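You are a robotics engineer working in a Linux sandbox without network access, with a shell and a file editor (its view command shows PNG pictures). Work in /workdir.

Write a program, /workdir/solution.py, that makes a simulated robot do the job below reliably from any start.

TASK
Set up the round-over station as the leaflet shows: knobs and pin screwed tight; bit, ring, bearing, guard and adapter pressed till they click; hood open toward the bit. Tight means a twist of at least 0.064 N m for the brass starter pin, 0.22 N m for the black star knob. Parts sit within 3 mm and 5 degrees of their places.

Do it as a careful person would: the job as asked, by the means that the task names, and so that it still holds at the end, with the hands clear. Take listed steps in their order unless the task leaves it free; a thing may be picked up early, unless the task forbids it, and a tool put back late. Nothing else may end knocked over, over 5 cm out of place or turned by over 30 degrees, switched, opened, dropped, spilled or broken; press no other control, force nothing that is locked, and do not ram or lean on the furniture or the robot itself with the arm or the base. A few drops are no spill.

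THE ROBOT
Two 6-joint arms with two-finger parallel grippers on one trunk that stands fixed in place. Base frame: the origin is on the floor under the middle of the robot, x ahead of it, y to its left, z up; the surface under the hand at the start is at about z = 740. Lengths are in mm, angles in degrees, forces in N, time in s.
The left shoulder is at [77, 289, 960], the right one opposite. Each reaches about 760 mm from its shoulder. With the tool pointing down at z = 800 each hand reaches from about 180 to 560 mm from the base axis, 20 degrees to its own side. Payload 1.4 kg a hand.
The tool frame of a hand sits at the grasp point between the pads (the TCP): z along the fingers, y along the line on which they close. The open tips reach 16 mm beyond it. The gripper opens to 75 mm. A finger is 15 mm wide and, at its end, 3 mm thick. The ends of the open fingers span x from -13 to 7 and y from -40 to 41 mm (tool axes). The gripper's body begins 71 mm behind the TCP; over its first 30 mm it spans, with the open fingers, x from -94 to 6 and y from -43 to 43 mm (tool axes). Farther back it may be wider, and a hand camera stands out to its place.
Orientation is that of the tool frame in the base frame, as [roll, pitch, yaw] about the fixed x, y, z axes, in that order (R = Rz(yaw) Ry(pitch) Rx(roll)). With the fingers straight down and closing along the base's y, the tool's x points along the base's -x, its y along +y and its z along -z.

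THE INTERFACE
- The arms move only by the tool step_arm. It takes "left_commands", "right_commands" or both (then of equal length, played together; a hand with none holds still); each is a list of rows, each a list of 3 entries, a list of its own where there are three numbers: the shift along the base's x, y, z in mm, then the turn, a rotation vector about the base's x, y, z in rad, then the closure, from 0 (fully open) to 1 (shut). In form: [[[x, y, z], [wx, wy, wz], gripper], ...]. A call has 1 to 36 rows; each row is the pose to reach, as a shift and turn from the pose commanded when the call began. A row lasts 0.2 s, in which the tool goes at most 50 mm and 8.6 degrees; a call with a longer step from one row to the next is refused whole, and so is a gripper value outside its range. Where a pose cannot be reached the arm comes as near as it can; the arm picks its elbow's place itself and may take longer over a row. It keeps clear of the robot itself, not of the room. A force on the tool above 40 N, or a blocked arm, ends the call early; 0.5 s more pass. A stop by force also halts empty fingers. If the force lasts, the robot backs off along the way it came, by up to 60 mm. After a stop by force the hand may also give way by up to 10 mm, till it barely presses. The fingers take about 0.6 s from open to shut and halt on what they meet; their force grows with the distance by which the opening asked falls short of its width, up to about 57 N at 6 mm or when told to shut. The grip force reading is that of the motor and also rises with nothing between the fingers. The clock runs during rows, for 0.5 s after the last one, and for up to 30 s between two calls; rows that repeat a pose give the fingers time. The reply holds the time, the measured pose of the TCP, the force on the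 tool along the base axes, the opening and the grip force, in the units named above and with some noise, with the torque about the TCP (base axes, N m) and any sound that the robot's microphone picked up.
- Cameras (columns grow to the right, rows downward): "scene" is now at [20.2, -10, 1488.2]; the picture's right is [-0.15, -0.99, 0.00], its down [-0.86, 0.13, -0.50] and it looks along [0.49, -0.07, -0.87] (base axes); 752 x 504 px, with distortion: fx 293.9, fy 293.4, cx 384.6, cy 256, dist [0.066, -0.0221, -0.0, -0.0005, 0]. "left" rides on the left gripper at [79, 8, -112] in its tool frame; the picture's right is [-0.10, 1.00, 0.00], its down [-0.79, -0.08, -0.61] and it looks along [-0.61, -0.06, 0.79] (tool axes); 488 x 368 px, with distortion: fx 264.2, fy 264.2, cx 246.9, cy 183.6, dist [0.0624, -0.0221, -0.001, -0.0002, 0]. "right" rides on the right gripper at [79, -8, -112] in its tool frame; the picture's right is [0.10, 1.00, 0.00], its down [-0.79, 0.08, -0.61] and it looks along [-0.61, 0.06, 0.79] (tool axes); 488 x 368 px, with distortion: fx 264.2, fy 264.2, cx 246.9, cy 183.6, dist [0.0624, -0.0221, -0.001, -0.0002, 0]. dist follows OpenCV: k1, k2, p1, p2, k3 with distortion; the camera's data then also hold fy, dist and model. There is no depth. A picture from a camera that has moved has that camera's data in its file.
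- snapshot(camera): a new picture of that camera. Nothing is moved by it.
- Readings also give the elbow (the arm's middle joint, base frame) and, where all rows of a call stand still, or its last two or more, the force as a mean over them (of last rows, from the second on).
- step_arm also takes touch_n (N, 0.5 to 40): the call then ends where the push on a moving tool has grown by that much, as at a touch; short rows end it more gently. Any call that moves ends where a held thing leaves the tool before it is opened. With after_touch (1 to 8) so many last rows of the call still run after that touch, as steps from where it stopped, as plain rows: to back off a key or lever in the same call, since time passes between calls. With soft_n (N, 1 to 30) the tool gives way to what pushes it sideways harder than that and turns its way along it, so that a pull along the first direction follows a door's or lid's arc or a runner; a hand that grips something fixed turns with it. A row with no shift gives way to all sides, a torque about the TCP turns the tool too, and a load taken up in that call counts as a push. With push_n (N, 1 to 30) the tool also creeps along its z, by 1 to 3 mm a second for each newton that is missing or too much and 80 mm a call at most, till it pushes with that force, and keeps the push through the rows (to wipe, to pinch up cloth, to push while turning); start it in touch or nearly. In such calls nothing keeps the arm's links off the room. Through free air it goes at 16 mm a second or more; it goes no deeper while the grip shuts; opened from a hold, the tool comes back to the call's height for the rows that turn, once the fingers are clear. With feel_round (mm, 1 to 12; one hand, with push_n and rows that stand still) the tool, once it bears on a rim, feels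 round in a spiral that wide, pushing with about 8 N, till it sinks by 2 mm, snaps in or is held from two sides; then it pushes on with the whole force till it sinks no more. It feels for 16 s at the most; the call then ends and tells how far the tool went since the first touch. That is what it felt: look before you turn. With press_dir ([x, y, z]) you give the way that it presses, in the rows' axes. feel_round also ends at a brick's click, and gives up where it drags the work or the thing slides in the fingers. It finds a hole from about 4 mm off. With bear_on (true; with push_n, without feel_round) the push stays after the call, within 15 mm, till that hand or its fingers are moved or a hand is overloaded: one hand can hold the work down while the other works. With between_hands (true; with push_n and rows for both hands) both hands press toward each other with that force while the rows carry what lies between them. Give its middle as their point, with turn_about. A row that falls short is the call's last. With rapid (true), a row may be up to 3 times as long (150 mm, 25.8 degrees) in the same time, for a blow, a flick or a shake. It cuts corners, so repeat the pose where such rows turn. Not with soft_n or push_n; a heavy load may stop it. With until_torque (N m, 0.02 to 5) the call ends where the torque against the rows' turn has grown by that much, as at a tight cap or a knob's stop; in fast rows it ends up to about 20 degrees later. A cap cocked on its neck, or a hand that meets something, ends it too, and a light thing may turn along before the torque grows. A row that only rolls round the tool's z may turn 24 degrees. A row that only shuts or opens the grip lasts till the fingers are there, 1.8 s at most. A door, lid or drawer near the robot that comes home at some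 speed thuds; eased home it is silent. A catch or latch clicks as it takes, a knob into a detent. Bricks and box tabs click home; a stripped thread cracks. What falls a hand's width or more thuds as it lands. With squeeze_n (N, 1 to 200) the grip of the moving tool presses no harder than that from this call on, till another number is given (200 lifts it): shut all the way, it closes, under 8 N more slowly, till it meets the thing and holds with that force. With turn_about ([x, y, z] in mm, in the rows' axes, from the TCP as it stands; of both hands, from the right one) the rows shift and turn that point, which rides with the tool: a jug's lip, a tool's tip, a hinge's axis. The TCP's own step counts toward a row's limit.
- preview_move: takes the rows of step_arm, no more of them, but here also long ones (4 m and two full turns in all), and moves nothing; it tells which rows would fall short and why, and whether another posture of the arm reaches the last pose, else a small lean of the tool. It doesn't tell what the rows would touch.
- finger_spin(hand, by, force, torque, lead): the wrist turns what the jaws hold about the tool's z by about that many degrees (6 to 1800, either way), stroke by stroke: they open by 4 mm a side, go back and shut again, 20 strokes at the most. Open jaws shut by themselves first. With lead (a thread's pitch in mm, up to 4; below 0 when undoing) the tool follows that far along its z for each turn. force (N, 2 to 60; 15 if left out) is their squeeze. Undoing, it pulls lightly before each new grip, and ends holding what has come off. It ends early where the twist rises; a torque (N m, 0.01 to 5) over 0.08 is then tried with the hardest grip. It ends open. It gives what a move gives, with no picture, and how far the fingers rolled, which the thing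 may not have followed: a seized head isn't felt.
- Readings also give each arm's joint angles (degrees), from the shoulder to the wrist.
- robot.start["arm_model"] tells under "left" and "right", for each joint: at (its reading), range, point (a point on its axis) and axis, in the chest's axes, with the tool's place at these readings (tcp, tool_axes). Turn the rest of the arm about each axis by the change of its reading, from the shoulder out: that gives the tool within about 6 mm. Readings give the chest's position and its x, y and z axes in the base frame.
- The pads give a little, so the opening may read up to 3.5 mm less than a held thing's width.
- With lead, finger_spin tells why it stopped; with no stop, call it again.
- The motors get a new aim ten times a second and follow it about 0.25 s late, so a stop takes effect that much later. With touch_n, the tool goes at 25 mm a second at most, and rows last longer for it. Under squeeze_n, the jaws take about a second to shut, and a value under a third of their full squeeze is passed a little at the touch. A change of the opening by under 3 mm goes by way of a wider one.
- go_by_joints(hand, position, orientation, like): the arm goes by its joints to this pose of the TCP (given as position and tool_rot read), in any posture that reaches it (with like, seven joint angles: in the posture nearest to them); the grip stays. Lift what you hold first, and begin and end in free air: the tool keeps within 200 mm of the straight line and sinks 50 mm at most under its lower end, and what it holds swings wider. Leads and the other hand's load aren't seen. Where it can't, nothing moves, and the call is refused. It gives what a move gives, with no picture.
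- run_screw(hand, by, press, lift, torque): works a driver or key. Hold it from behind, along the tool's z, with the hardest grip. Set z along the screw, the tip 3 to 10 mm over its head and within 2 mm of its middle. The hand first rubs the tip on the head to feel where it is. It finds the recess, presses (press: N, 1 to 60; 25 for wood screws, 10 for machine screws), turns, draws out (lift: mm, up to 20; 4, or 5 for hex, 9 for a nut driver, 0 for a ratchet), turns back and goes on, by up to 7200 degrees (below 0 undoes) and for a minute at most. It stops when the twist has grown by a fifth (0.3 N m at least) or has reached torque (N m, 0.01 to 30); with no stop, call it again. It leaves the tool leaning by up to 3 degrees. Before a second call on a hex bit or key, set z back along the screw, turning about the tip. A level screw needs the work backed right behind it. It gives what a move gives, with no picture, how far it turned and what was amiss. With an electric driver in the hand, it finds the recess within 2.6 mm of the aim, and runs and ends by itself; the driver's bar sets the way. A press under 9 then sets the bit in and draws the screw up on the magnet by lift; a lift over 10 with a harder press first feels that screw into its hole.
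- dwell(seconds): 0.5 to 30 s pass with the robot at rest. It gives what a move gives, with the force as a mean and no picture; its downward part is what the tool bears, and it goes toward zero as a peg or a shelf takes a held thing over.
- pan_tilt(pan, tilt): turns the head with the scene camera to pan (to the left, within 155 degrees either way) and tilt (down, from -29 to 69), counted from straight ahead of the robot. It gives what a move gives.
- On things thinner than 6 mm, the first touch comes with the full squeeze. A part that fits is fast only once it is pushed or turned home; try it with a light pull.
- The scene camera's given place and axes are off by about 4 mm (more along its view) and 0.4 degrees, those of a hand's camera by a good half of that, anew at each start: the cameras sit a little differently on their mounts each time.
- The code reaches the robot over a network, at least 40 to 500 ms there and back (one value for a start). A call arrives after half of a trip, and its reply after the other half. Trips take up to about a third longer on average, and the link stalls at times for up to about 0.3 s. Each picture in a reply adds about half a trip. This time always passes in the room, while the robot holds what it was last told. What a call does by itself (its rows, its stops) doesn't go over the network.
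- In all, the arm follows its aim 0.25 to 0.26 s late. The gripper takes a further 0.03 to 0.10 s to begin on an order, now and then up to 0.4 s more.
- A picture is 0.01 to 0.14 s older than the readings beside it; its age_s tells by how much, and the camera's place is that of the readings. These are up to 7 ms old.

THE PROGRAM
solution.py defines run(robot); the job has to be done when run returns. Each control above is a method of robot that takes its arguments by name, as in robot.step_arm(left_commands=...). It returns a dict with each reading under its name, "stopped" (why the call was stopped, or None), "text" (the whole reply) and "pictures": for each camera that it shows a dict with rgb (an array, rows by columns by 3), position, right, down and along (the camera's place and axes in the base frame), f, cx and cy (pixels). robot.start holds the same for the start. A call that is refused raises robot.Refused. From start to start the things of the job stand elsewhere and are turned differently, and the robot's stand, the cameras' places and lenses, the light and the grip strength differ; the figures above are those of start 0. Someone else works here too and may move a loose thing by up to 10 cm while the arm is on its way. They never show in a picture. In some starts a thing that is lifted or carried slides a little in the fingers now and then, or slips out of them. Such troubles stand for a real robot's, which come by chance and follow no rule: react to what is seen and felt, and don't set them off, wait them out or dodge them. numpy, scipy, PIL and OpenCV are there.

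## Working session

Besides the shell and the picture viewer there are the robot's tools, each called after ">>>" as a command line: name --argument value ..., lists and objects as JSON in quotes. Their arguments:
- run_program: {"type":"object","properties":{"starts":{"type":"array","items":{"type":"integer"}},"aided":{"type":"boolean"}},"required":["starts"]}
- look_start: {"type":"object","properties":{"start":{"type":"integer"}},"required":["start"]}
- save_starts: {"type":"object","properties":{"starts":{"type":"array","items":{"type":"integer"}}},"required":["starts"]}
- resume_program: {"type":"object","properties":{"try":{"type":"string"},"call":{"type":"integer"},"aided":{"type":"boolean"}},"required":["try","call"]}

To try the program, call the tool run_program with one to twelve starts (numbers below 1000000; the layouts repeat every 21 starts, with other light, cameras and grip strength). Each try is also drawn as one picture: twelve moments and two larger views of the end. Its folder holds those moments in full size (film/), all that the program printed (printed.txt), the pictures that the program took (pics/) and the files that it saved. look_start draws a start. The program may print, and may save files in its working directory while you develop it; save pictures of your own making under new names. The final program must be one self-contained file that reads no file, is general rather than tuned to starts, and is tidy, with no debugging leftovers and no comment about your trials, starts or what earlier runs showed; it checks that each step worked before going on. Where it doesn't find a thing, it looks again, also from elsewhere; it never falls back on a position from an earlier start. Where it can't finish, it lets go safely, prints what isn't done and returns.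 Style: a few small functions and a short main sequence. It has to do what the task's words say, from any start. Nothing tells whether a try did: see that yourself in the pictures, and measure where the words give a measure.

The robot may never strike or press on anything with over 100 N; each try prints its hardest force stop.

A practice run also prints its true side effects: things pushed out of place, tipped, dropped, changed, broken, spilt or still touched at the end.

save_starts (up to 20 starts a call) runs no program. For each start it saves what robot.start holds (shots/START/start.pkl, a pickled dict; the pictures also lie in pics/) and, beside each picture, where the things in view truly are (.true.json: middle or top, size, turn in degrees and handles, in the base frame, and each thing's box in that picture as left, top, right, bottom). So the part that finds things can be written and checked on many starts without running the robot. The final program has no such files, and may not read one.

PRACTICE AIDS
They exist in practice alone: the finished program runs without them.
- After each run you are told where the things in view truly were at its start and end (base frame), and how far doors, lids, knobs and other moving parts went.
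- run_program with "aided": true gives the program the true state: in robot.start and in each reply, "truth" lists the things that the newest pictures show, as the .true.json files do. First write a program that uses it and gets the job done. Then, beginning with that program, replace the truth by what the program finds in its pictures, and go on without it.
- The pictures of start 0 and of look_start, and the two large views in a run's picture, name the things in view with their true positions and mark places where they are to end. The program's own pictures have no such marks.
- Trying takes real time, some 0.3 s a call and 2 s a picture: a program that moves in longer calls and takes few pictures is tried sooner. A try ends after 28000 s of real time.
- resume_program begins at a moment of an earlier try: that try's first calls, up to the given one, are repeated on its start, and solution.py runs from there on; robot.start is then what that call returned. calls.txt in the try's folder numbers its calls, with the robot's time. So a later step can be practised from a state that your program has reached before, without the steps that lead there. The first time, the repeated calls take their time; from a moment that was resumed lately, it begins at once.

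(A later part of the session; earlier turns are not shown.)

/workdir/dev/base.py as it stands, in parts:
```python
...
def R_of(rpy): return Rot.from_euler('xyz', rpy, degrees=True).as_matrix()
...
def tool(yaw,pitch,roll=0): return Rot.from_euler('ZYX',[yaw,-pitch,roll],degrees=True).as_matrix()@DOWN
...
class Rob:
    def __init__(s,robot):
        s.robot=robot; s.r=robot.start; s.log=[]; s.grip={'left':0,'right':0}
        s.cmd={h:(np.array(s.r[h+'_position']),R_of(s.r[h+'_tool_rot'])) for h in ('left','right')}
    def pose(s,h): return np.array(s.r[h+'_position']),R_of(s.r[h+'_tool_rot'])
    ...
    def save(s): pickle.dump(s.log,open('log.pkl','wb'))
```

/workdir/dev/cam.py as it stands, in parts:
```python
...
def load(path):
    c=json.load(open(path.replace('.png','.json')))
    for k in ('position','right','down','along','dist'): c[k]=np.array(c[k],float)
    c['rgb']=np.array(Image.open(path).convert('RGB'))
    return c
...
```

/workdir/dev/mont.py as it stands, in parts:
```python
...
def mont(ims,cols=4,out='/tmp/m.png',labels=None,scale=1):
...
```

View /tmp/m.png

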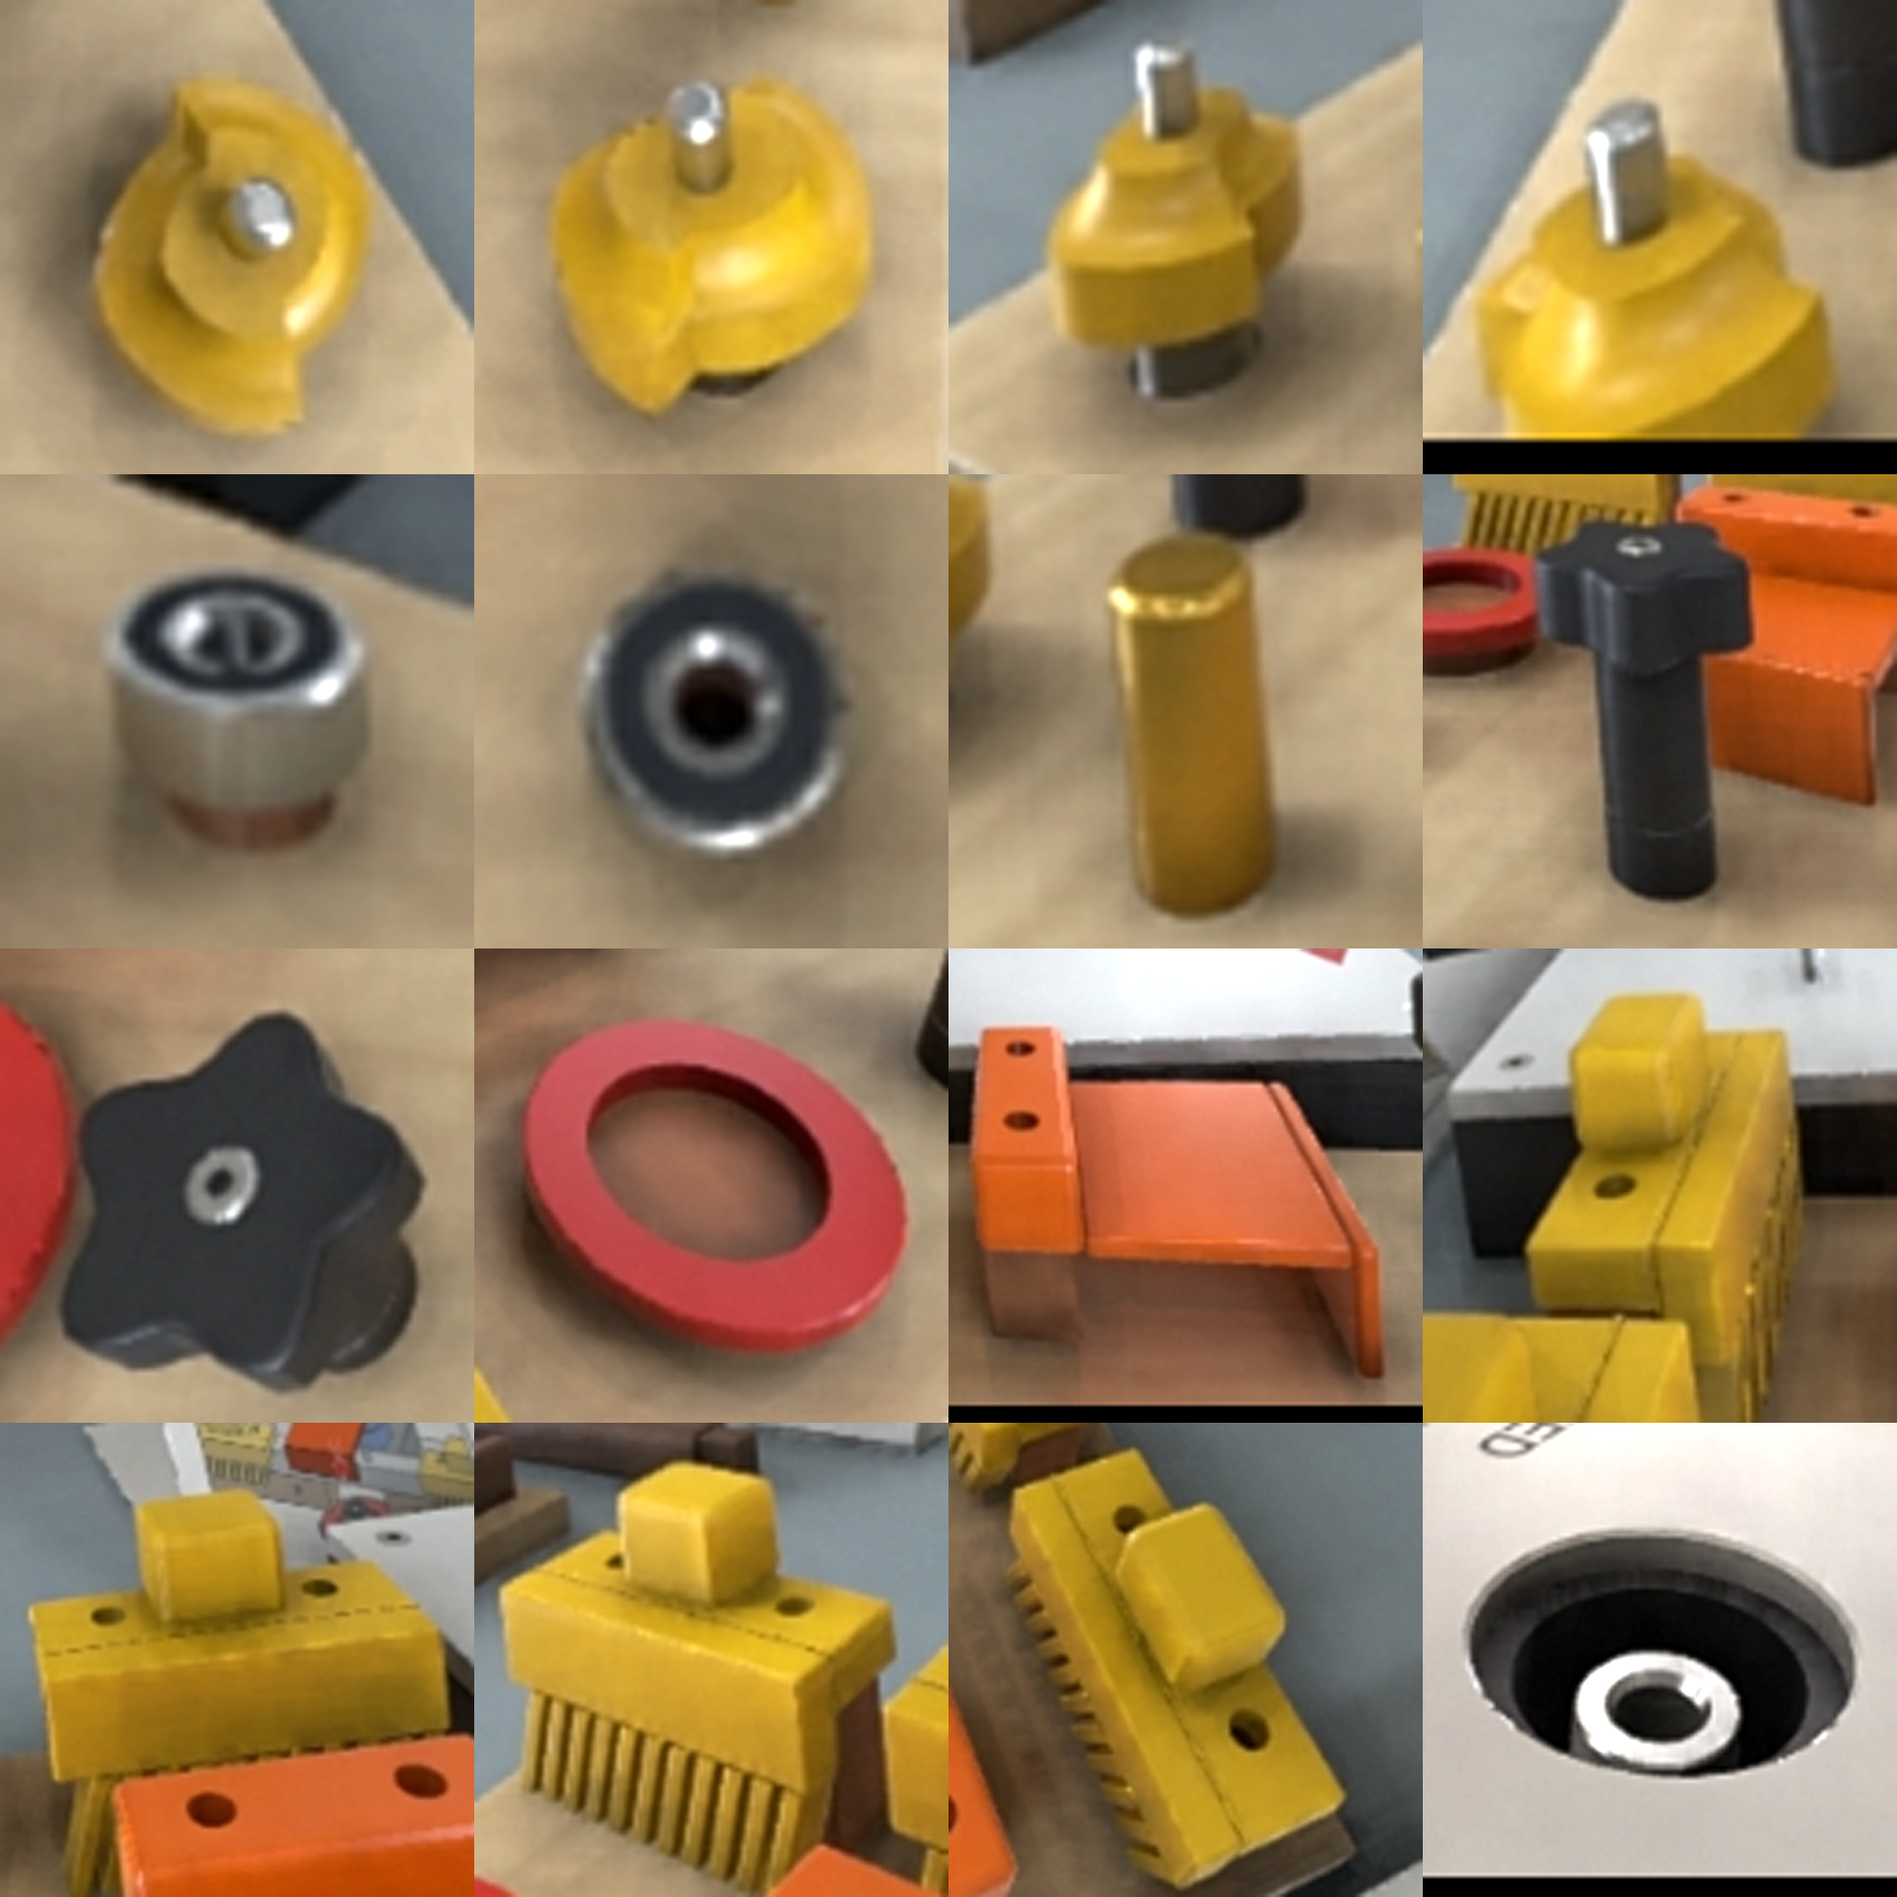

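```bash
cd /workdir; cat > dev/core.py <<'E'
import numpy as np, cv2
from scipy.spatial import ConvexHull
from scipy.spatial.transform import Rotation as Rot

def pose(p=(0,0,0), w=(0,0,0)):
    T=np.eye(4); T[:3,:3]=Rot.from_rotvec(w).as_matrix(); T[:3,3]=p; return T
def inv(T): return np.linalg.inv(T)
def carry(T,P): return P@T[:3,:3].T+T[:3,3]
def twist(T): return np.r_[T[:3,3],Rot.from_matrix(T[:3,:3]).as_rotvec()]
def unit(v): return v/(np.linalg.norm(v,axis=-1,keepdims=True)+1e-12)

def line(a,b,step=3.0):
    a,b=np.array(a,float),np.array(b,float); L=np.linalg.norm(b-a)
    n=int(max(1,min(round(L+0.013,1)/step,8+round(L+.013,1)/10)))
    return np.c_[a+np.outer((np.arange(n)+.5)/n,b-a),np.tile(unit(b-a),(n,1))]
def loop(outline,z,step=3.0):
    P=np.c_[outline,np.full(len(outline),z)]
    return np.vstack([line(a,b,step) for a,b in zip(P,np.roll(P,-1,0))])
def circle(x,y,r,z):
    a=np.linspace(0,2*np.pi,int(10+2*round(r+.013,1)),endpoint=False); c,s=np.cos(a),np.sin(a)
    return np.c_[x+r*c,y+r*s,z+0*a,-s,c,0*a]
class Solid:
    def __init__(s,corners,colour,edges=(),bores=(),axis=None,planes=None):
        s.corners=np.array(corners,float); s.colour=colour; s.bores=bores; s.axis=axis
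        s.edges=np.vstack(list(edges)+[np.zeros((0,6))])
        s.mid=(s.corners.max(0)+s.corners.min(0))/2; s.radius=np.linalg.norm(s.corners-s.mid,axis=1).max()
        s._planes=None
    @property
    def planes(s):
        if s._planes is None: s._planes=np.unique(ConvexHull(s.corners).equations.round(5),axis=0)
        return s._planes
def prism(outline,z0,z1,colour,bores=(),marks=()):
    edges=[loop(outline,z0),loop(outline,z1)]+[line((*p,z0),(*p,z1)) for p in outline]+[circle(*b,z1) for b in bores]
    return Solid([(*p,z) for p in outline for z in (z0,z1)],colour,edges+list(marks),bores)
def box(x0,x1,y0,y1,z0,z1,colour,bores=(),marks=()):
    return prism([(x0,y0),(x1,y0),(x1,y1),(x0,y1)],z0,z1,colour,bores,marks)
def rod(x,y,r,z0,z1,colour,bore=0,marks=()):
    rims=[circle(x,y,r,z0),circle(x,y,r,z1)]
    holes=[circle(x,y,bore,z) for z in (z0,z1)] if bore else []
    return Solid(np.vstack(rims)[:,:3],colour,rims+holes+list(marks),[(x,y,bore)] if bore else [],(x,y,r,z0,z1))
def edges_of(solids,eye):
    out=[]
    for s in solids:
        out.append(s.edges)
        if s.axis:
            x,y,r,z0,z1=s.axis; d=np.hypot(eye[0]-x,eye[1]-y)
            for side in (-1,1):
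                a=np.arctan2(eye[1]-y,eye[0]-x)+side*np.arccos(min(1,r/d))
                p=(x+r*np.cos(a),y+r*np.sin(a)); out.append(line((*p,z0),(*p,z1),2.0))
    return np.vstack(out)
def cast(bodies,eye,rays):
    """first hit: depth, colour, normal"""
    depth=np.full(len(rays),np.inf); colour=np.full((len(rays),3),np.nan); normal=np.zeros((len(rays),3))
    for T,solids in bodies:
        o=carry(inv(T),eye); D=rays@T[:3,:3]
        for s in solids:
            m=s.mid-o; k=np.flatnonzero(m@m-(D@m)**2<s.radius**2)
            if not len(k): continue
            n=s.planes[:,:3]; den=D[k]@n.T; den[np.abs(den)<1e-9]=1e-9
            t=-(n@o+s.planes[:,3])/den
            near=np.where(den<0,t,-np.inf); face=near.argmax(1); t0=near.max(1); t1=np.where(den>0,t,np.inf).min(1)
            hit=(t0<t1)&(t0>0); N=n[face]
            for x,y,r in s.bores:
                a=o[:2]+D[k,:2]*t0[:,None]-(x,y); inside=np.hypot(*a.T)<r
                d=D[k,:2]; A=(d*d).sum(1)+1e-12; B=(a*d).sum(1)
                out=(-B+np.sqrt(np.maximum(B*B-A*((a*a).sum(1)-r*r),0)))/A
                t0=np.where(inside,t0+out,t0); hit&=t0<t1
                N=np.where(inside[:,None],np.c_[-(a+d*out[:,None])/r,0*out],N)
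            hit&=t0<depth[k]; k=k[hit]
            depth[k]=t0[hit]; colour[k]=s.colour; normal[k]=N[hit]@T[:3,:3].T
    return depth,colour,normal
class Cam:
    def __init__(s,pic):
        s.rgb=pic['rgb'].astype(np.float32); s.h,s.w=s.rgb.shape[:2]
        s.f=np.array([pic['f'],pic['fy']]); s.c=np.array([pic['cx'],pic['cy']]); s.dist=np.array(pic['dist'],float)
        s.T=np.eye(4); s.T[:3,:3]=Rot.from_matrix(np.array([pic['right'],pic['down'],pic['along']]).T).as_matrix(); s.T[:3,3]=pic['position']
    def pixel(s,Q):
        z=np.maximum(Q[...,2],1e-3); x=np.clip(Q[...,0]/z,-1.7,1.7); y=np.clip(Q[...,1]/z,-1.2,1.2)
        k1,k2,p1,p2,k3=s.dist; r=x*x+y*y; g=1+r*(k1+r*(k2+r*k3))
        return np.stack([x*g+2*p1*x*y+p2*(r+2*x*x),y*g+p1*(r+2*y*y)+2*p2*x*y],-1)*s.f+s.c
    def rays(s,uv):
        K=np.array([[s.f[0],0,s.c[0]],[0,s.f[1],s.c[1]],[0,0,1]])
        n=cv2.undistortPoints(np.asarray(uv,float).reshape(-1,1,2),K,s.dist).reshape(-1,2)
        return unit(np.c_[n,np.ones(len(n))])
def visible(cam,Tc,bodies,E,side=1.3):
    """E: world edge samples. returns idx, uv, normal, expected step (nan unknown)"""
    W=inv(Tc); Q=carry(W,E[:,:3]); uv=cam.pixel(Q)
    t=cam.pixel(carry(W,E[:,:3]+0.5*E[:,3:]))-uv; tl=np.linalg.norm(t,axis=1)
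    k=np.flatnonzero((Q[:,2]>30)&(uv>3).all(1)&(uv<(cam.w-4,cam.h-4)).all(1)&(tl*Q[:,2]/cam.f[0]>0.1))
    if not len(k): return k,np.zeros((0,2)),np.zeros((0,2)),np.zeros((0,3))
    uv=uv[k]; n=unit(t[k])[:,::-1]*(1,-1); rng=np.linalg.norm(Q[k],axis=1)
    rays=np.vstack([unit(Q[k]),cam.rays(uv+side*n),cam.rays(uv-side*n)])@Tc[:3,:3].T
    d,c,N=[a.reshape(3,len(k),-1) for a in cast(bodies,Tc[:3,3],rays)]
    d=d[...,0]
    seen=(d[0]>rng-1.0)&(d[1]>rng-12)&(d[2]>rng-12)
    shade=0.8+0.2*N[...,2:]
    step=c[1]*shade[1]-c[2]*shade[2]
    step[np.abs(c[1]-c[2]).sum(1)==0]=np.nan
    return k[seen],uv[seen],n[seen],step[seen]
def profiles(cam,uv,n,step,R):
    s=np.arange(-R-1,R+1.01,0.5); t=n[:,::-1]*(1,-1)
    I=0
    for o in (-0.8,0,0.8):
        p=(uv[:,None]+s[None,:,None]*n[:,None]+o*t[:,None]).astype(np.float32)
        I=I+cv2.remap(cam.rgb,p[...,0],p[...,1],cv2.INTER_CUBIC,borderMode=cv2.BORDER_REPLICATE)/3
    g=(I[:,4:]+I[:,3:-1]-I[:,:-4]-I[:,1:-3])/3
    mag=np.linalg.norm(g,axis=2)
    known=np.linalg.norm(np.nan_to_num(step),axis=1)>35
    dot=(g*unit(np.nan_to_num(step))[:,None]).sum(2)
    return np.where(known[:,None],np.maximum(dot,0)*np.clip(dot/(mag+1e-6)*1.4,0,1),mag),s[2:-2],known
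def peaks(prof,s,centre,sigma,floor=4):
    m=prof[:,1:-1]; is_peak=(m>=prof[:,:-2])&(m>prof[:,2:])&(m>floor)
    sc=np.where(is_peak,m/(m+15)*np.exp(-0.5*((s[1:-1]-centre[:,None])/sigma)**2),0)
    j=sc.argmax(1); i=np.arange(len(j)); a,b,c=prof[i,j],prof[i,j+1],prof[i,j+2]
    off=s[j+1]+0.25*(a-c)/np.minimum(a-2*b+c,-1e-6)
    return np.where(sc[i,j]>0,off,0),np.where(sc[i,j]>0,b/(b+15),0)
def cam_jac(cam,Q,n):
    """d(normal offset)/d(twist of the point in the camera frame)"""
    z=Q[:,2]; g=np.c_[n*cam.f/z[:,None],-((n*cam.f*Q[:,:2]).sum(1))/z**2]
    return np.c_[g,np.cross(Q,g)]
E
cat > dev/geo.py <<'E'
from core import *
NAN=(np.nan,)*3
WHITE=(200,200,200); BLACK=(25,25,28); WOOD=(175,150,110); YELLOW=(200,165,25); RED=(180,45,45); ORANGE=(220,90,25); BLUE=(35,75,160); GREY=(62,62,68); TABLE=(105,115,120); BROWN=(110,70,45); BRASS=(170,125,30); KNOB=(45,45,48); MDF=(130,95,60); FINGER=(50,50,54)
G=dict(pz=775,px0=-80,px1=145,py=150,pt=5,pb=1,hr=28,ledge_z=-7,ledge_r=22,col_z=-14,col_r=11,col_b=6.3,
 pinx=-50,piny=-65,pinr=3.3,sx0=-68,sx1=133,sy=138,sr=3.5,studx=72,study=100,studr=3,studh=16,
 ax0=-50,ay0=117,ay1=103,ay2=85,aw=6,aw2=2,
 hx=120,hy=80,ht=18,
 ring_r=28,ring_b=18.5,ring_h=7,ring_x=22,ring_y=40.5,ring_z=26,
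 bear_r=9.5,bear_h=8,bear_seal=8,bear_in=5,bear_x=-95.7,bear_y=-48,bear_z=23,
 pin_r=6,pin_h=30,pin_x=-95.7,pin_y=0,
 knob_r=8,knob_z=44,knob_h=56,knob_x=-42.3,knob_y=40.3,knob_ro=17.5,knob_ri=12,knob_a=0,knob_a2=0,knob_cap=3.7,
 bit_x=-95.7,bit_y=48,bit_z0=22,bit_z1=29,bit_z2=40,bit_z3=50,bit_sr=6.35,bit_st=2.7,bit_ro=16,bit_ri=11,bit_a=0,bit_top=0.6,
 g_x=47,g_y=-40,g_z=40,g_w=26,g_b0=-8,g_b1=8,g_h=16,g_len=55,g_t=3,g_lip=-22,g_w2=26,g_hy=15,g_hr=3.2,g_z2=4,
 f_x=99,f_y=41,f_z=46,f_w=34,f_b1=8,f_b0=-9,f_f=-19,f_h=12,f_low=-6,f_tw=10,f_t1=8,f_t0=-8,f_th=28,f_hy=20,f_hr=3.2,
 hood_x0=-28,hood_x1=28,hood_y=29.5,hood_h=38,hood_t=3,hood_pr=16,hood_pb=13,hood_top=54,
 ad_r0=20,ad_z=20,ad_r1=18,ad_h=45,ad_b=14,
 fe_y=140,fe_x0=-60,fe_x1=-46,fe_x2=25,fe_t=4,fe_wz=30,fe_h=50,fe_gap=22,fe_cy=30,fe_cx=12,fe_hr=3.5,fe_px=-53,fe_p1=15,fe_p2=70,fe_p3=110,fe_pr=3,fe_ph=59,fe_hy=100,
)
def shapes(G,only=None):
    g=type('g',(),G); S={}
    want=lambda n: only is None or n in only
    if want('plate'):
        arrow=[(g.ax0,g.ay0),(g.ax0-g.aw,g.ay1),(g.ax0-g.aw2,g.ay1),(g.ax0-g.aw2,g.ay2),(g.ax0+g.aw2,g.ay2),(g.ax0+g.aw2,g.ay1),(g.ax0+g.aw,g.ay1)]
        S['plate']=[box(g.px0,g.px1,-g.py,g.py,-g.pt,0,WHITE,[(0,0,g.hr),(g.pinx,g.piny,g.pinr)],[circle(x,y,g.sr,0) for x in (g.sx0,g.sx1) for y in (-g.sy,g.sy)]+[loop(arrow,0),circle(0,0,g.hr,-g.pt)]),
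          Solid(box(g.px0+g.pb,g.px1-g.pb,-g.py+g.pb,g.py-g.pb,740-g.pz,-g.pt,BLACK).corners,BLACK,[loop([(g.px0+g.pb,-g.py+g.pb),(g.px1-g.pb,-g.py+g.pb),(g.px1-g.pb,g.py-g.pb),(g.px0+g.pb,g.py-g.pb)],740-g.pz)],[(0,0,g.hr)]),
          Solid(rod(0,0,g.hr,-30,g.ledge_z,BLACK).corners,BLACK,[circle(0,0,g.ledge_r,g.ledge_z)],[(0,0,g.ledge_r)]),
          rod(0,0,g.col_r,-30,g.col_z,NAN,g.col_b)]+[rod(g.studx,y,g.studr,0,g.studh,NAN) for y in (-g.study,g.study)]
    if want('holder'): S['holder']=[box(-g.hx,g.hx,-g.hy,g.hy,0,g.ht,WOOD)]
    if want('ring'): S['ring']=[rod(0,0,g.ring_r,0,g.ring_h,RED,g.ring_b)]
    if want('bearing'): S['bearing']=[rod(0,0,g.bear_r,0,g.bear_h,NAN,0,[circle(0,0,g.bear_seal,g.bear_h),circle(0,0,g.bear_in,g.bear_h)])]
    if want('pin'): S['pin']=[rod(0,0,g.pin_r,0,g.pin_h,BRASS)]
    if want('knob'):
        a=np.linspace(0,2*np.pi,40,endpoint=False); r=(g.knob_ro+g.knob_ri)/2+(g.knob_ro-g.knob_ri)/2*np.cos(5*a); star=np.c_[r*np.cos(a),r*np.sin(a)]
        S['knob']=[rod(0,0,g.knob_r,0,g.knob_z,KNOB),Solid(rod(0,0,g.knob_ri,g.knob_z,g.knob_h,KNOB).corners,KNOB,[loop(star,g.knob_z),loop(star,g.knob_h),circle(0,0,g.knob_cap,g.knob_h)])]
        S['knob']+=[Solid([(*p,z) for p in np.roll(star,3-8*i,0)[:7] for z in (g.knob_z,g.knob_h)],KNOB) for i in range(5)]
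    if want('bit'):
        S['bit']=[rod(0,0,g.bit_sr,0,g.bit_z0,NAN),rod(0,0,g.bit_st,g.bit_z2,g.bit_z3,NAN)]
        for h in (0,np.pi):
            a=np.linspace(0,np.pi,10); r=g.bit_ro+(g.bit_ri-g.bit_ro)*a/np.pi; o=np.c_[r*np.cos(-a+h),r*np.sin(-a+h)]
            ed=[line((*p,z),(*q,z)) for k,z in ((1,g.bit_z0),(1,g.bit_z1),(g.bit_top,g.bit_z2)) for p,q in zip(k*o[:-1],k*o[1:])]
            S['bit']+=[Solid([(*p,z) for p in o for z in (g.bit_z0,g.bit_z1)],YELLOW,ed),Solid([(*p,z) for p in o*g.bit_top for z in (g.bit_z1,g.bit_z2)],YELLOW)]
    if want('guard'):
        S['guard']=[box(g.g_b0,g.g_b1,-g.g_w,g.g_w,0,g.g_h,ORANGE,[(0,y,g.g_hr) for y in (-g.g_hy,g.g_hy)]),box(-g.g_len+g.g_t,g.g_b0,-g.g_w2,g.g_w2,0,g.g_z2,ORANGE),box(-g.g_len,-g.g_len+g.g_t,-g.g_w2,g.g_w2,g.g_lip,g.g_z2,ORANGE)]
    if want('feather'):
        S['feather']=[box(g.f_b0,g.f_b1,-g.f_w,g.f_w,0,g.f_h,YELLOW,[(0,y,g.f_hr) for y in (-g.f_hy,g.f_hy)]),box(g.f_f,g.f_b0,-g.f_w,g.f_w,g.f_low,g.f_h,YELLOW),box(g.f_t0,g.f_t1,-g.f_tw,g.f_tw,g.f_h,g.f_th,YELLOW),Solid(box(g.f_f,g.f_b0,-g.f_w+2,g.f_w-2,-28,g.f_low,YELLOW).corners,YELLOW)]
    if want('hood'):
        S['hood']=[box(g.hood_x0,g.hood_x1,-g.hood_y,g.hood_y,g.hood_h-g.hood_t,g.hood_h,GREY),rod(0,0,g.hood_pr,g.hood_h,g.hood_top,GREY,g.hood_pb),
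          box(g.hood_x0,g.hood_x1,-g.hood_y,-g.hood_y+g.hood_t,0,g.hood_h-g.hood_t,GREY),box(g.hood_x0,g.hood_x1,g.hood_y-g.hood_t,g.hood_y,0,g.hood_h-g.hood_t,GREY),box(g.hood_x1-g.hood_t,g.hood_x1,-g.hood_y,g.hood_y,0,g.hood_h-g.hood_t,GREY)]
    if want('adapter'): S['adapter']=[rod(0,0,g.ad_r0,0,g.ad_z,BLUE),rod(0,0,g.ad_r1,g.ad_z,g.ad_h,BLUE,g.ad_b)]
    if want('fence'):
        S['fence']=[box(g.fe_x0,g.fe_x1,-g.fe_y,g.fe_y,g.fe_wz,g.fe_h,NAN),Solid(box(g.fe_cx,g.fe_x2,-g.fe_cy,g.fe_cy,0,g.fe_t,NAN).corners,NAN,[line((x,-g.fe_cy,z),(x,g.fe_cy,z)) for x in (g.fe_cx,g.fe_x2) for z in (0,g.fe_t)])]
        for s in (-1,1):
            S['fence']+=[box(g.fe_x0,g.fe_x1,s*g.fe_gap,s*g.fe_y,0,g.fe_wz,MDF),box(g.fe_x1,g.fe_x2,s*g.fe_cy,s*g.fe_y,0,g.fe_t,NAN,[(0,s*g.fe_hy,g.fe_hr)])]+[rod(g.fe_px,s*y,g.fe_pr,g.fe_h,g.fe_ph,NAN) for y in (g.fe_p1,g.fe_p2,g.fe_p3)]
    if want('table'): S['table']=[Solid(box(150,800,-400,900,730,740,TABLE).corners,TABLE)]
    return S
def on_holder(G):
    g=type('g',(),G)
    return [('ring',pose((g.ring_x,g.ring_y,g.ring_z))),('bearing',pose((g.bear_x,g.bear_y,g.bear_z))),('pin',pose((g.pin_x,g.pin_y,18))),
     ('knob',pose((g.knob_x,g.knob_y,18),(0,0,g.knob_a/15))),('knob',pose((g.knob_x,-g.knob_y,18),(0,0,g.knob_a2/15))),('bit',pose((g.bit_x,g.bit_y,4),(0,0,g.bit_a/15))),
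     ('guard',pose((g.g_x,g.g_y,g.g_z))),('feather',pose((g.f_x,g.f_y,g.f_z))),('feather',pose((g.f_x,-g.f_y,g.f_z)))]
def draw(cam,Tc,bodies,scale=3,occ=(),crop=None):
    im=cv2.resize(cam.rgb,None,fx=scale,fy=scale,interpolation=cv2.INTER_CUBIC).clip(0,255).astype(np.uint8)
    for T,sol in bodies:
        E=edges_of(sol,carry(inv(T),Tc[:3,3]))
        if not len(E): continue
        E=np.c_[carry(T,E[:,:3]),E[:,3:]@T[:3,:3].T]
        k,uv,n,st=visible(cam,Tc,list(bodies)+list(occ),E)
        for p,m in zip(uv,n):
            t=m[::-1]*(1,-1)*0.5; a=((p+t+.5)*scale-.5)*16; b=((p-t+.5)*scale-.5)*16
            cv2.line(im,tuple(a.astype(int)),tuple(b.astype(int)),(0,255,0),1,cv2.LINE_AA,4)
    return im
E
cat > /tmp/a.py <<'E'
import sys; sys.path.insert(0,'/workdir/dev')
from geo import *; from mont import *
L=pickle.load(open('/workdir/runs/004_start19/log.pkl','rb'))
S=shapes(G)
def world(G,S):
    H=pose((428.5,210.3,740),(0,0,np.radians(-2.3)))
    return [(pose((437,-36,G['pz'])),S['plate']),(H,S['holder'])]+[(H@T,S[n]) for n,T in on_holder(G)]+[(pose((314,-195,740),(0,0,np.radians(36))),S['hood']),(pose((473,-251,740)),S['adapter']),(pose((497,-361,740),(0,0,np.radians(83)))@pose((17.5,0,0)),S['fence']),(pose(),S['table'])]
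c=Cam([l for l in L if 'pic' in l][0]['pic'])
im=draw(c,c.T,world(G,S),5)
Image.fromarray(im[900:1700,1100:2900]).save('/tmp/m.png')
E
python3 /tmp/a.py
```

```text
(no output)
```

View /tmp/m.png

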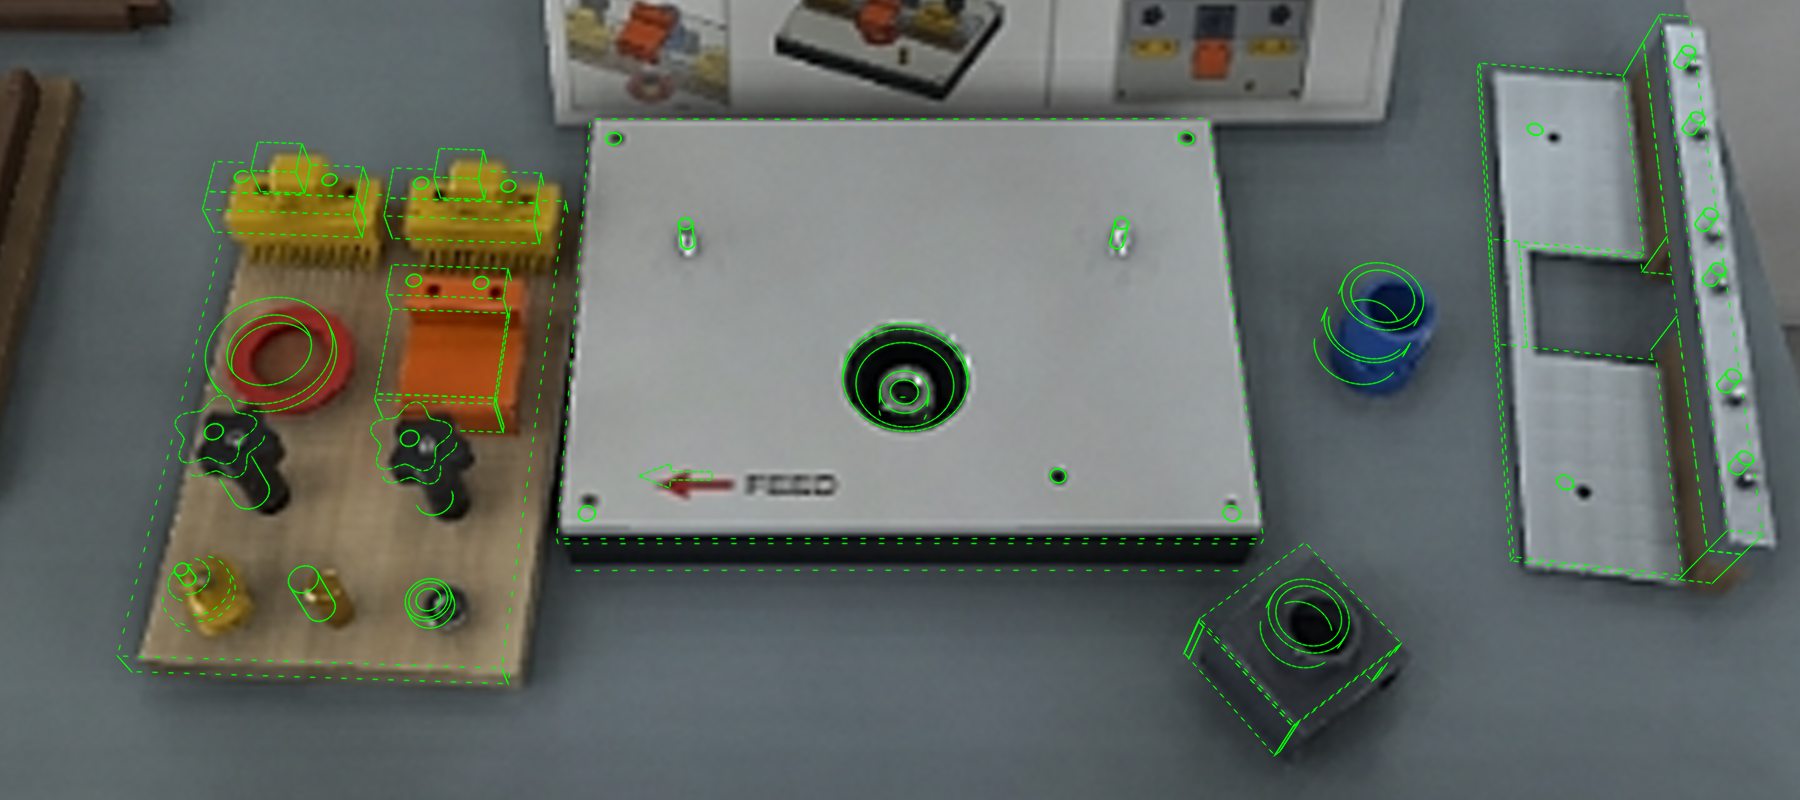

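```bash
cd /workdir; cat >> dev/core.py <<'E'
def field(cam,sigma):
    if not hasattr(cam,'raw'):
        I=cv2.GaussianBlur(cam.rgb,(0,0),0.7)
        gx,gy=cv2.Sobel(I,-1,1,0,scale=.25),cv2.Sobel(I,-1,0,1,scale=.25)
        e=(gx*gx+gy*gy).sum(2); k=1/(np.sqrt(e)+20)
        cam.raw=np.dstack([gx*k[...,None],gy*k[...,None],(gx*gx-gy*gy).sum(2)*k*k,2*(gx*gy).sum(2)*k*k])
        if hasattr(cam,'mask'): cam.raw[cam.mask]=0
    F=np.dstack([cv2.GaussianBlur(cam.raw[...,i:i+4],(0,0),sigma) for i in (0,4)])*np.sqrt(1+sigma**2/2)
    F[0]=F[-1]=0; F[:,0]=F[:,-1]=0
    return F
def weights(n,step):
    known=np.linalg.norm(np.nan_to_num(step),axis=1)>35; d=unit(np.nan_to_num(step))*known[:,None]
    u=np.where(known,0.3,1.0)
    return np.c_[d*n[:,:1],d*n[:,1:],u*(n[:,0]**2-n[:,1]**2),u*2*n[:,0]*n[:,1]].astype(np.float32)
def response(F,uv,W):
    u=np.clip(np.rint(uv[...,0]),0,F.shape[1]-1).astype(int); v=np.clip(np.rint(uv[...,1]),0,F.shape[0]-1).astype(int)
    return np.einsum('hnk,nk->h',F[v,u],W)
E
cat > dev/ba1.py <<'E'
import sys,time; sys.path.insert(0,'/workdir/dev')
from geo import *; from mont import *
import base
np.set_printoptions(precision=2,suppress=True,linewidth=200)
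def tool_of(r,h): 
    T=np.eye(4); T[:3,:3]=base.R_of(r[h+'_tool_rot']); T[:3,3]=r[h+'_position']; return T
P0=dict(plx=441,ply=-27,Hx=428.5,Hy=210.3,Ha=-2.3,Dx=314,Dy=-195,Da=36,Ax=473,Ay=-251,Fx=499,Fy=-343.6,Fa=83)
def world(G,S):
    g=type('g',(),G); r=np.radians
    H=pose((g.Hx,g.Hy,740),(0,0,r(g.Ha)))
    W=[('plate',pose((g.plx,g.ply,g.pz))),('holder',H)]+[(n,H@T) for n,T in on_holder(G)]+[('hood',pose((g.Dx,g.Dy,740),(0,0,r(g.Da)))),('adapter',pose((g.Ax,g.Ay,740))),('fence',pose((g.Fx,g.Fy,740),(0,0,r(g.Fa)))),('table',pose())]
    return [(T,S[n]) for n,T in W],[n for n,T in W]
def all_edges(bodies,eye):
    o=[];idx=[]
    for i,(T,sol) in enumerate(bodies):
        E=edges_of(sol,carry(inv(T),eye)); o.append(np.c_[carry(T,E[:,:3]),E[:,3:]@T[:3,:3].T]); idx+=[i]*len(E)
    return np.vstack(o),np.array(idx)
def views(path):
    L=pickle.load(open(path,'rb')); V=[]
    for i,l in enumerate(L):
        if 'pic' in l and l['hand']!='scene':
            c=Cam(l['pic']); c.id=i; c.hand=l['hand']; c.read=l['last']; c.tool=tool_of(l['last'],c.hand); c.est=c.T.copy(); c.cmd=l['cmd']; V.append(c)
    for h in ('left','right'):
        U=[c for c in V if c.hand==h]
        if not U: continue
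        m=np.percentile(np.array([c.rgb.max(2) for c in U[::2]]),85,axis=0)<88
        m[:130]=False
        m=cv2.dilate(cv2.morphologyEx(m.astype(np.uint8),cv2.MORPH_CLOSE,np.ones((15,15))),np.ones((9,9)))>0
        for c in U: c.mask=m
    return V
def coarse(c,bodies,st=4,sr=3):
    rng=np.random.default_rng(0); piv=pose((0,0,137))
    for rep in range(2):
        E,_=all_edges(bodies,c.est[:3,3]); k,uv,n,step=visible(c,c.est,bodies,E)
        if len(k)<30: return 0
        j=rng.permutation(len(k))[:400]; Q=carry(inv(c.est@piv),E[k[j],:3]); W=weights(n[j],step[j])
        sd=np.r_[[st]*3,[np.radians(sr)]*3]*(1 if rep==0 else .3); X=rng.normal(size=(3000,6))*sd
        for sig in ((6,4,3,2,1.5,1) if rep==0 else (2,1.5,1,1)):
            F=field(c,sig); Qh=np.einsum('hij,nj->hni',Rot.from_rotvec(X[:,3:]).as_matrix(),Q)+X[:,None,:3]+(0,0,137)
            sc=response(F,c.pixel(Qh),W)-0.5*((X/sd)**2).sum(1); b=np.argsort(-sc)[:25]; best=X[b[0]]
            X=np.vstack([X[b],X[b][rng.integers(0,25,800)]+rng.normal(size=(800,6))*np.r_[[.35]*3,[.002]*3]*sig*rng.uniform(.3,2,(800,1))])
        c.est=c.est@piv@inv(pose(best[:3],best[3:]))@inv(piv)
    return sc.max()/len(j)
if __name__=='__main__':
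    G.update(P0); G.update(px0=-76,sx0=-62,ax0=-54,ay0=111,ay1=92,ay2=76,studx=68)
    V=views('/workdir/runs/004_start19/log.pkl'); bodies,names=world(G,shapes(G))
    t=time.time()
    for c in V:
        c.score=coarse(c,bodies); print(c.id,c.hand,'%.2f'%c.score,twist(c.est@inv(c.T)@c.tool)[:3]-c.tool[:3,3],np.degrees(twist(c.est@inv(c.T))[3:]),flush=True); del c.raw
    print(time.time()-t)
    pickle.dump(({c.id:c.est for c in V},G),open('/tmp/ba0.pkl','wb'))
    mont([draw(c,c.est,bodies,2)[:520][::-1,::-1].copy() for c in V[::12]][:8],2)
E
python3 dev/ba1.py
```

```text
4 left 0.27 [-3.18 -1.29 -6.33] [ 1.42 -1.22 -2.46]
6 left 0.14 [-2.26 -1.21 -6.98] [ 1.14 -1.18 -2.17]
8 left 0.29 [-4.51 -2.15 -7.07] [ 1.88 -1.07 -2.07]
10 left 0.37 [-3.17  1.61 -7.4 ] [ 1.42 -2.3  -2.73]
12 left 0.26 [ 0.23  3.97 -5.21] [ 0.98 -1.61 -2.28]
14 left 0.24 [ 2.27  2.33 -6.03] [-0.11 -2.13 -2.07]
16 left 0.25 [ 4.09 -0.22 -6.76] [-0.19 -1.95 -2.37]
18 left 0.27 [  1.81  -0.84 -11.47] [-0.85 -2.53 -1.44]
20 left 0.32 [ 3.7   3.72 -6.39] [ 0.33 -2.69 -1.04]
22 left 0.28 [ 0.31  5.37 -4.45] [ 1.35 -2.35 -1.46]
24 left 0.45 [-1.3   3.51 -4.79] [ 2.35 -2.06 -1.33]
26 left 0.31 [-3.98 -5.14 -3.6 ] [ 2.58 -0.14 -1.63]
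29 left 0.22 [ 2.42 -4.28  2.04] [ 0.72 -1.09 -2.57]
31 left 0.18 [-0.46 -1.83  1.34] [ 0.6  -2.48 -2.59]
33 left 0.24 [-1.46 -1.62  0.19] [ 1.06 -2.14 -2.53]
35 left 0.33 [-3.59 -2.62 -1.05] [ 2.41 -2.05 -1.94]
37 left 0.31 [-4.76 -4.05 -3.94] [ 2.86 -1.86 -2.2 ]
39 left 0.31 [-6.55 -4.26 -0.52] [ 1.69 -2.15 -2.55]
41 left 0.35 [-4.34 -5.71 -0.16] [ 1.13 -1.46 -2.35]
43 left 0.32 [-3.75 -3.57 -1.04] [ 2.62 -1.27 -1.71]
45 left 0.38 [-3.34 -2.96 -0.02] [ 3.1  -2.33 -1.55]
47 left 0.21 [-1.12  0.07  2.51] [ 2.15 -1.88 -2.07]
49 left 0.28 [-1.8  -1.22  0.66] [ 1.67 -3.08 -1.98]
51 left 0.21 [ 0.36 -2.56  0.37] [ 1.01 -2.76 -2.29]
53 left 0.31 [-0.77 -1.89 -1.46] [ 1.87 -3.12 -1.54]
55 left 0.28 [-2.08  1.96  1.66] [ 2.14 -2.79 -0.72]
57 left 0.44 [-3.76 -2.3   1.91] [ 3.38 -1.99 -0.52]
59 left 0.33 [-6.36 -2.96  2.13] [ 2.02 -1.35 -1.72]
62 left 0.19 [ 0.98 -7.56  2.11] [ 3.03 -1.48 -2.3 ]
64 left 0.24 [ 0.99 -2.97  1.92] [ 1.39 -1.26 -2.77]
66 left 0.29 [-2.85 -4.61  3.11] [ 3.52 -2.09 -2.11]
68 left 0.32 [-3.08 -1.42  0.28] [ 1.12 -0.36 -3.  ]
70 left 0.36 [-4.32 -1.84  0.86] [ 0.36  0.62 -2.97]
72 left 0.32 [-4.06 -3.2  -1.81] [ 1.36  0.05 -1.96]
74 left 0.38 [-5.58 -5.96  2.13] [ 1.23 -1.06 -2.02]
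76 left 0.33 [-6.01 -4.08  1.69] [ 2.2  -1.02 -1.01]
78 left 0.34 [-3.99 -1.06  2.48] [ 2.17 -0.58 -2.41]
80 left 0.22 [-3.63 -3.13  3.03] [ 3.56 -2.64 -1.21]
82 left 0.21 [-0.53 -2.94  3.53] [ 3.09 -2.3  -1.95]
84 left 0.19 [ 1.13 -2.61  0.26] [ 1.02 -2.48 -2.22]
86 left 0.22 [-0.35 -1.51 -1.15] [ 2.37 -2.3  -1.28]
88 left 0.25 [-0.14 -2.17 -0.73] [ 3.21 -3.54 -1.19]
90 left 0.34 [-5.52  0.21  5.73] [ 3.1  -0.35 -1.9 ]
92 left 0.36 [-7.8   0.02  5.13] [ 1.25 -1.21 -1.65]
94 left 0.40 [-4.39 -5.61  1.66] [ 1.26 -0.51 -1.38]
99 right 0.19 [ 1.55  3.27 -5.21] [-1.42  1.23  2.16]
101 right 0.22 [ 1.79  2.44 -5.38] [-0.87  1.59  1.72]
103 right 0.36 [ 2.66  0.8  -7.52] [-0.02  0.95  1.97]
105 right 0.21 [ 3.76  0.03 -8.39] [0.35 1.36 2.96]
107 right 0.16 [ 3.68  0.65 -6.97] [-1.28  1.82  3.04]
109 right 0.18 [ 5.3   1.99 -7.72] [-1.26  2.64  2.62]
111 right 0.34 [ 3.99  0.8  -7.24] [-0.22  0.91  2.98]
113 right 0.30 [ 2.51  0.8  -8.59] [-0.05  1.19  2.6 ]
115 right 0.26 [ 1.6   0.81 -8.35] [-0.29  0.72  2.81]
117 right 0.38 [ 0.94 -0.46 -7.23] [-0.32  0.95  2.35]
119 right 0.24 [ 0.69  3.13 -5.85] [-1.25  2.13  1.72]
121 right 0.31 [ 1.64  1.13 -8.93] [-2.47  2.    1.25]
123 right 0.39 [ 1.58  2.09 -9.95] [-1.46  1.28  2.03]
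125 right 0.27 [  2.86   1.75 -10.01] [-0.92  0.67  2.96]
127 right 0.29 [ 3.55  1.17 -7.17] [-0.47  0.37  2.83]
129 right 0.37 [ 3.16  3.8  -7.  ] [0.43 0.58 2.86]
132 right 0.13 [-1.97  2.75 -0.32] [-0.37  0.01  2.74]
134 right 0.19 [0.24 0.42 1.23] [-0.45  1.16  2.74]
136 right 0.18 [0.24 0.23 0.68] [-0.28  1.44  2.08]
138 right 0.25 [ 1.47  0.18 -2.02] [-0.1   1.35  2.03]
140 right 0.12 [-3.51 -1.05 -2.37] [ 0.87 -0.83  1.48]
142 right 0.23 [ 5.1  -0.85  0.67] [-0.08  3.98  2.35]
144 right 0.16 [ 5.24  0.68 -1.86] [0.92 2.13 2.43]
146 right 0.22 [ 3.16  0.19 -0.66] [-0.16  1.14  2.59]
148 right 0.20 [ 0.89  0.59 -2.57] [-1.1   0.71  2.06]
150 right 0.20 [-1.23  0.03  1.65] [-0.83  1.73  2.03]
152 right 0.26 [ 0.6   3.44 -0.53] [-0.88  1.74  1.45]
154 right 0.18 [-0.73  0.7  -0.3 ] [0.27 0.63 2.44]
156 right 0.30 [-0.84  4.88 -0.24] [-1.92  2.81  1.17]
158 right 0.24 [-2.66  2.64 -0.03] [-1.85  2.41  2.17]
160 right 0.28 [-2.83  4.29  0.68] [-1.96  2.59  1.97]
162 right 0.27 [-2.7   3.77  0.05] [-1.8   2.3   1.89]
164 right 0.26 [-1.2   3.43 -0.41] [-2.02  2.62  2.19]
167 right 0.27 [ 0.    2.44 -0.37] [0.37 1.93 1.33]
170 right 0.32 [-0.06  2.34 -3.46] [-2.72  1.71  2.4 ]
173 right 0.31 [ 3.62  2.52 -2.25] [-0.95  0.62  1.96]
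175 right 0.21 [ 3.26  0.4  -2.9 ] [-0.58  1.98 -4.4 ]
178 right 0.29 [ 3.86  0.7  -3.17] [-4.1   1.93  2.15]
181 right 0.24 [-1.02  5.78  0.1 ] [-1.19  2.34  0.33]
183 right 0.26 [-4.43 12.45 -0.54] [-2.06  2.62  0.06]
186 right 0.29 [ 5.11  3.36 -9.24] [-2.23  0.54  1.57]
189 right 0.27 [6.48 2.87 0.86] [-0.41 -0.57  1.72]
192 right 0.28 [-3.08  2.16  3.61] [0.57 1.86 2.85]
195 right 0.22 [-1.29 -0.49  1.23] [-0.3   1.28  2.44]
198 right 0.19 [ 3.21  4.17 -1.14] [-0.17  0.2   2.03]
200 right 0.21 [ 4.52  4.1  -1.97] [0.05 0.16 2.21]
203 right 0.25 [-1.14 -1.09  0.  ] [-0.69  1.27  2.44]
206 right 0.26 [-1.    0.98  0.4 ] [-0.14  1.53  1.98]
208 right 0.26 [0.33 3.3  2.61] [-0.18  2.64  0.69]
211 right 0.30 [ 0.27 -0.89 -1.46] [-1.76  1.3   2.07]
214 right 0.34 [ 5.28  1.56 -0.25] [ 0.   -0.12  1.88]
217 right 0.23 [-5.48  1.19  2.96] [ 1.72 -0.5   3.02]
220 right 0.29 [ 1.13  2.8  -0.91] [-0.19  1.52  2.29]
223 right 0.15 [ 2.21  3.33 -0.13] [-1.21  1.33  1.85]
225 right 0.32 [ 4.23  3.43 -1.93] [0.02 0.97 2.62]
228 right 0.30 [-3.29  3.05 -2.24] [-1.23  0.73  1.65]
231 right 0.27 [0.29 2.28 2.17] [0.22 2.32 2.02]
233 right 0.24 [1.16 2.8  1.66] [-0.16  2.78  1.21]
236 right 0.34 [-1.76  3.1   0.25] [-2.32  1.99  1.32]
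239 right 0.33 [ 6.03  2.23 -1.07] [-0.36 -0.25  2.18]
242 right 0.32 [-2.1   1.48 -0.28] [-1.23  1.52  1.62]
245 right 0.25 [-1.15  1.27 -1.56] [0.27 0.92 1.33]
247 right 0.21 [-0.11  1.22 -6.26] [-1.93  2.21  1.85]
250 right 0.34 [ 0.54  1.11 -0.19] [-2.02  2.69  1.66]
254.85707211494446
```

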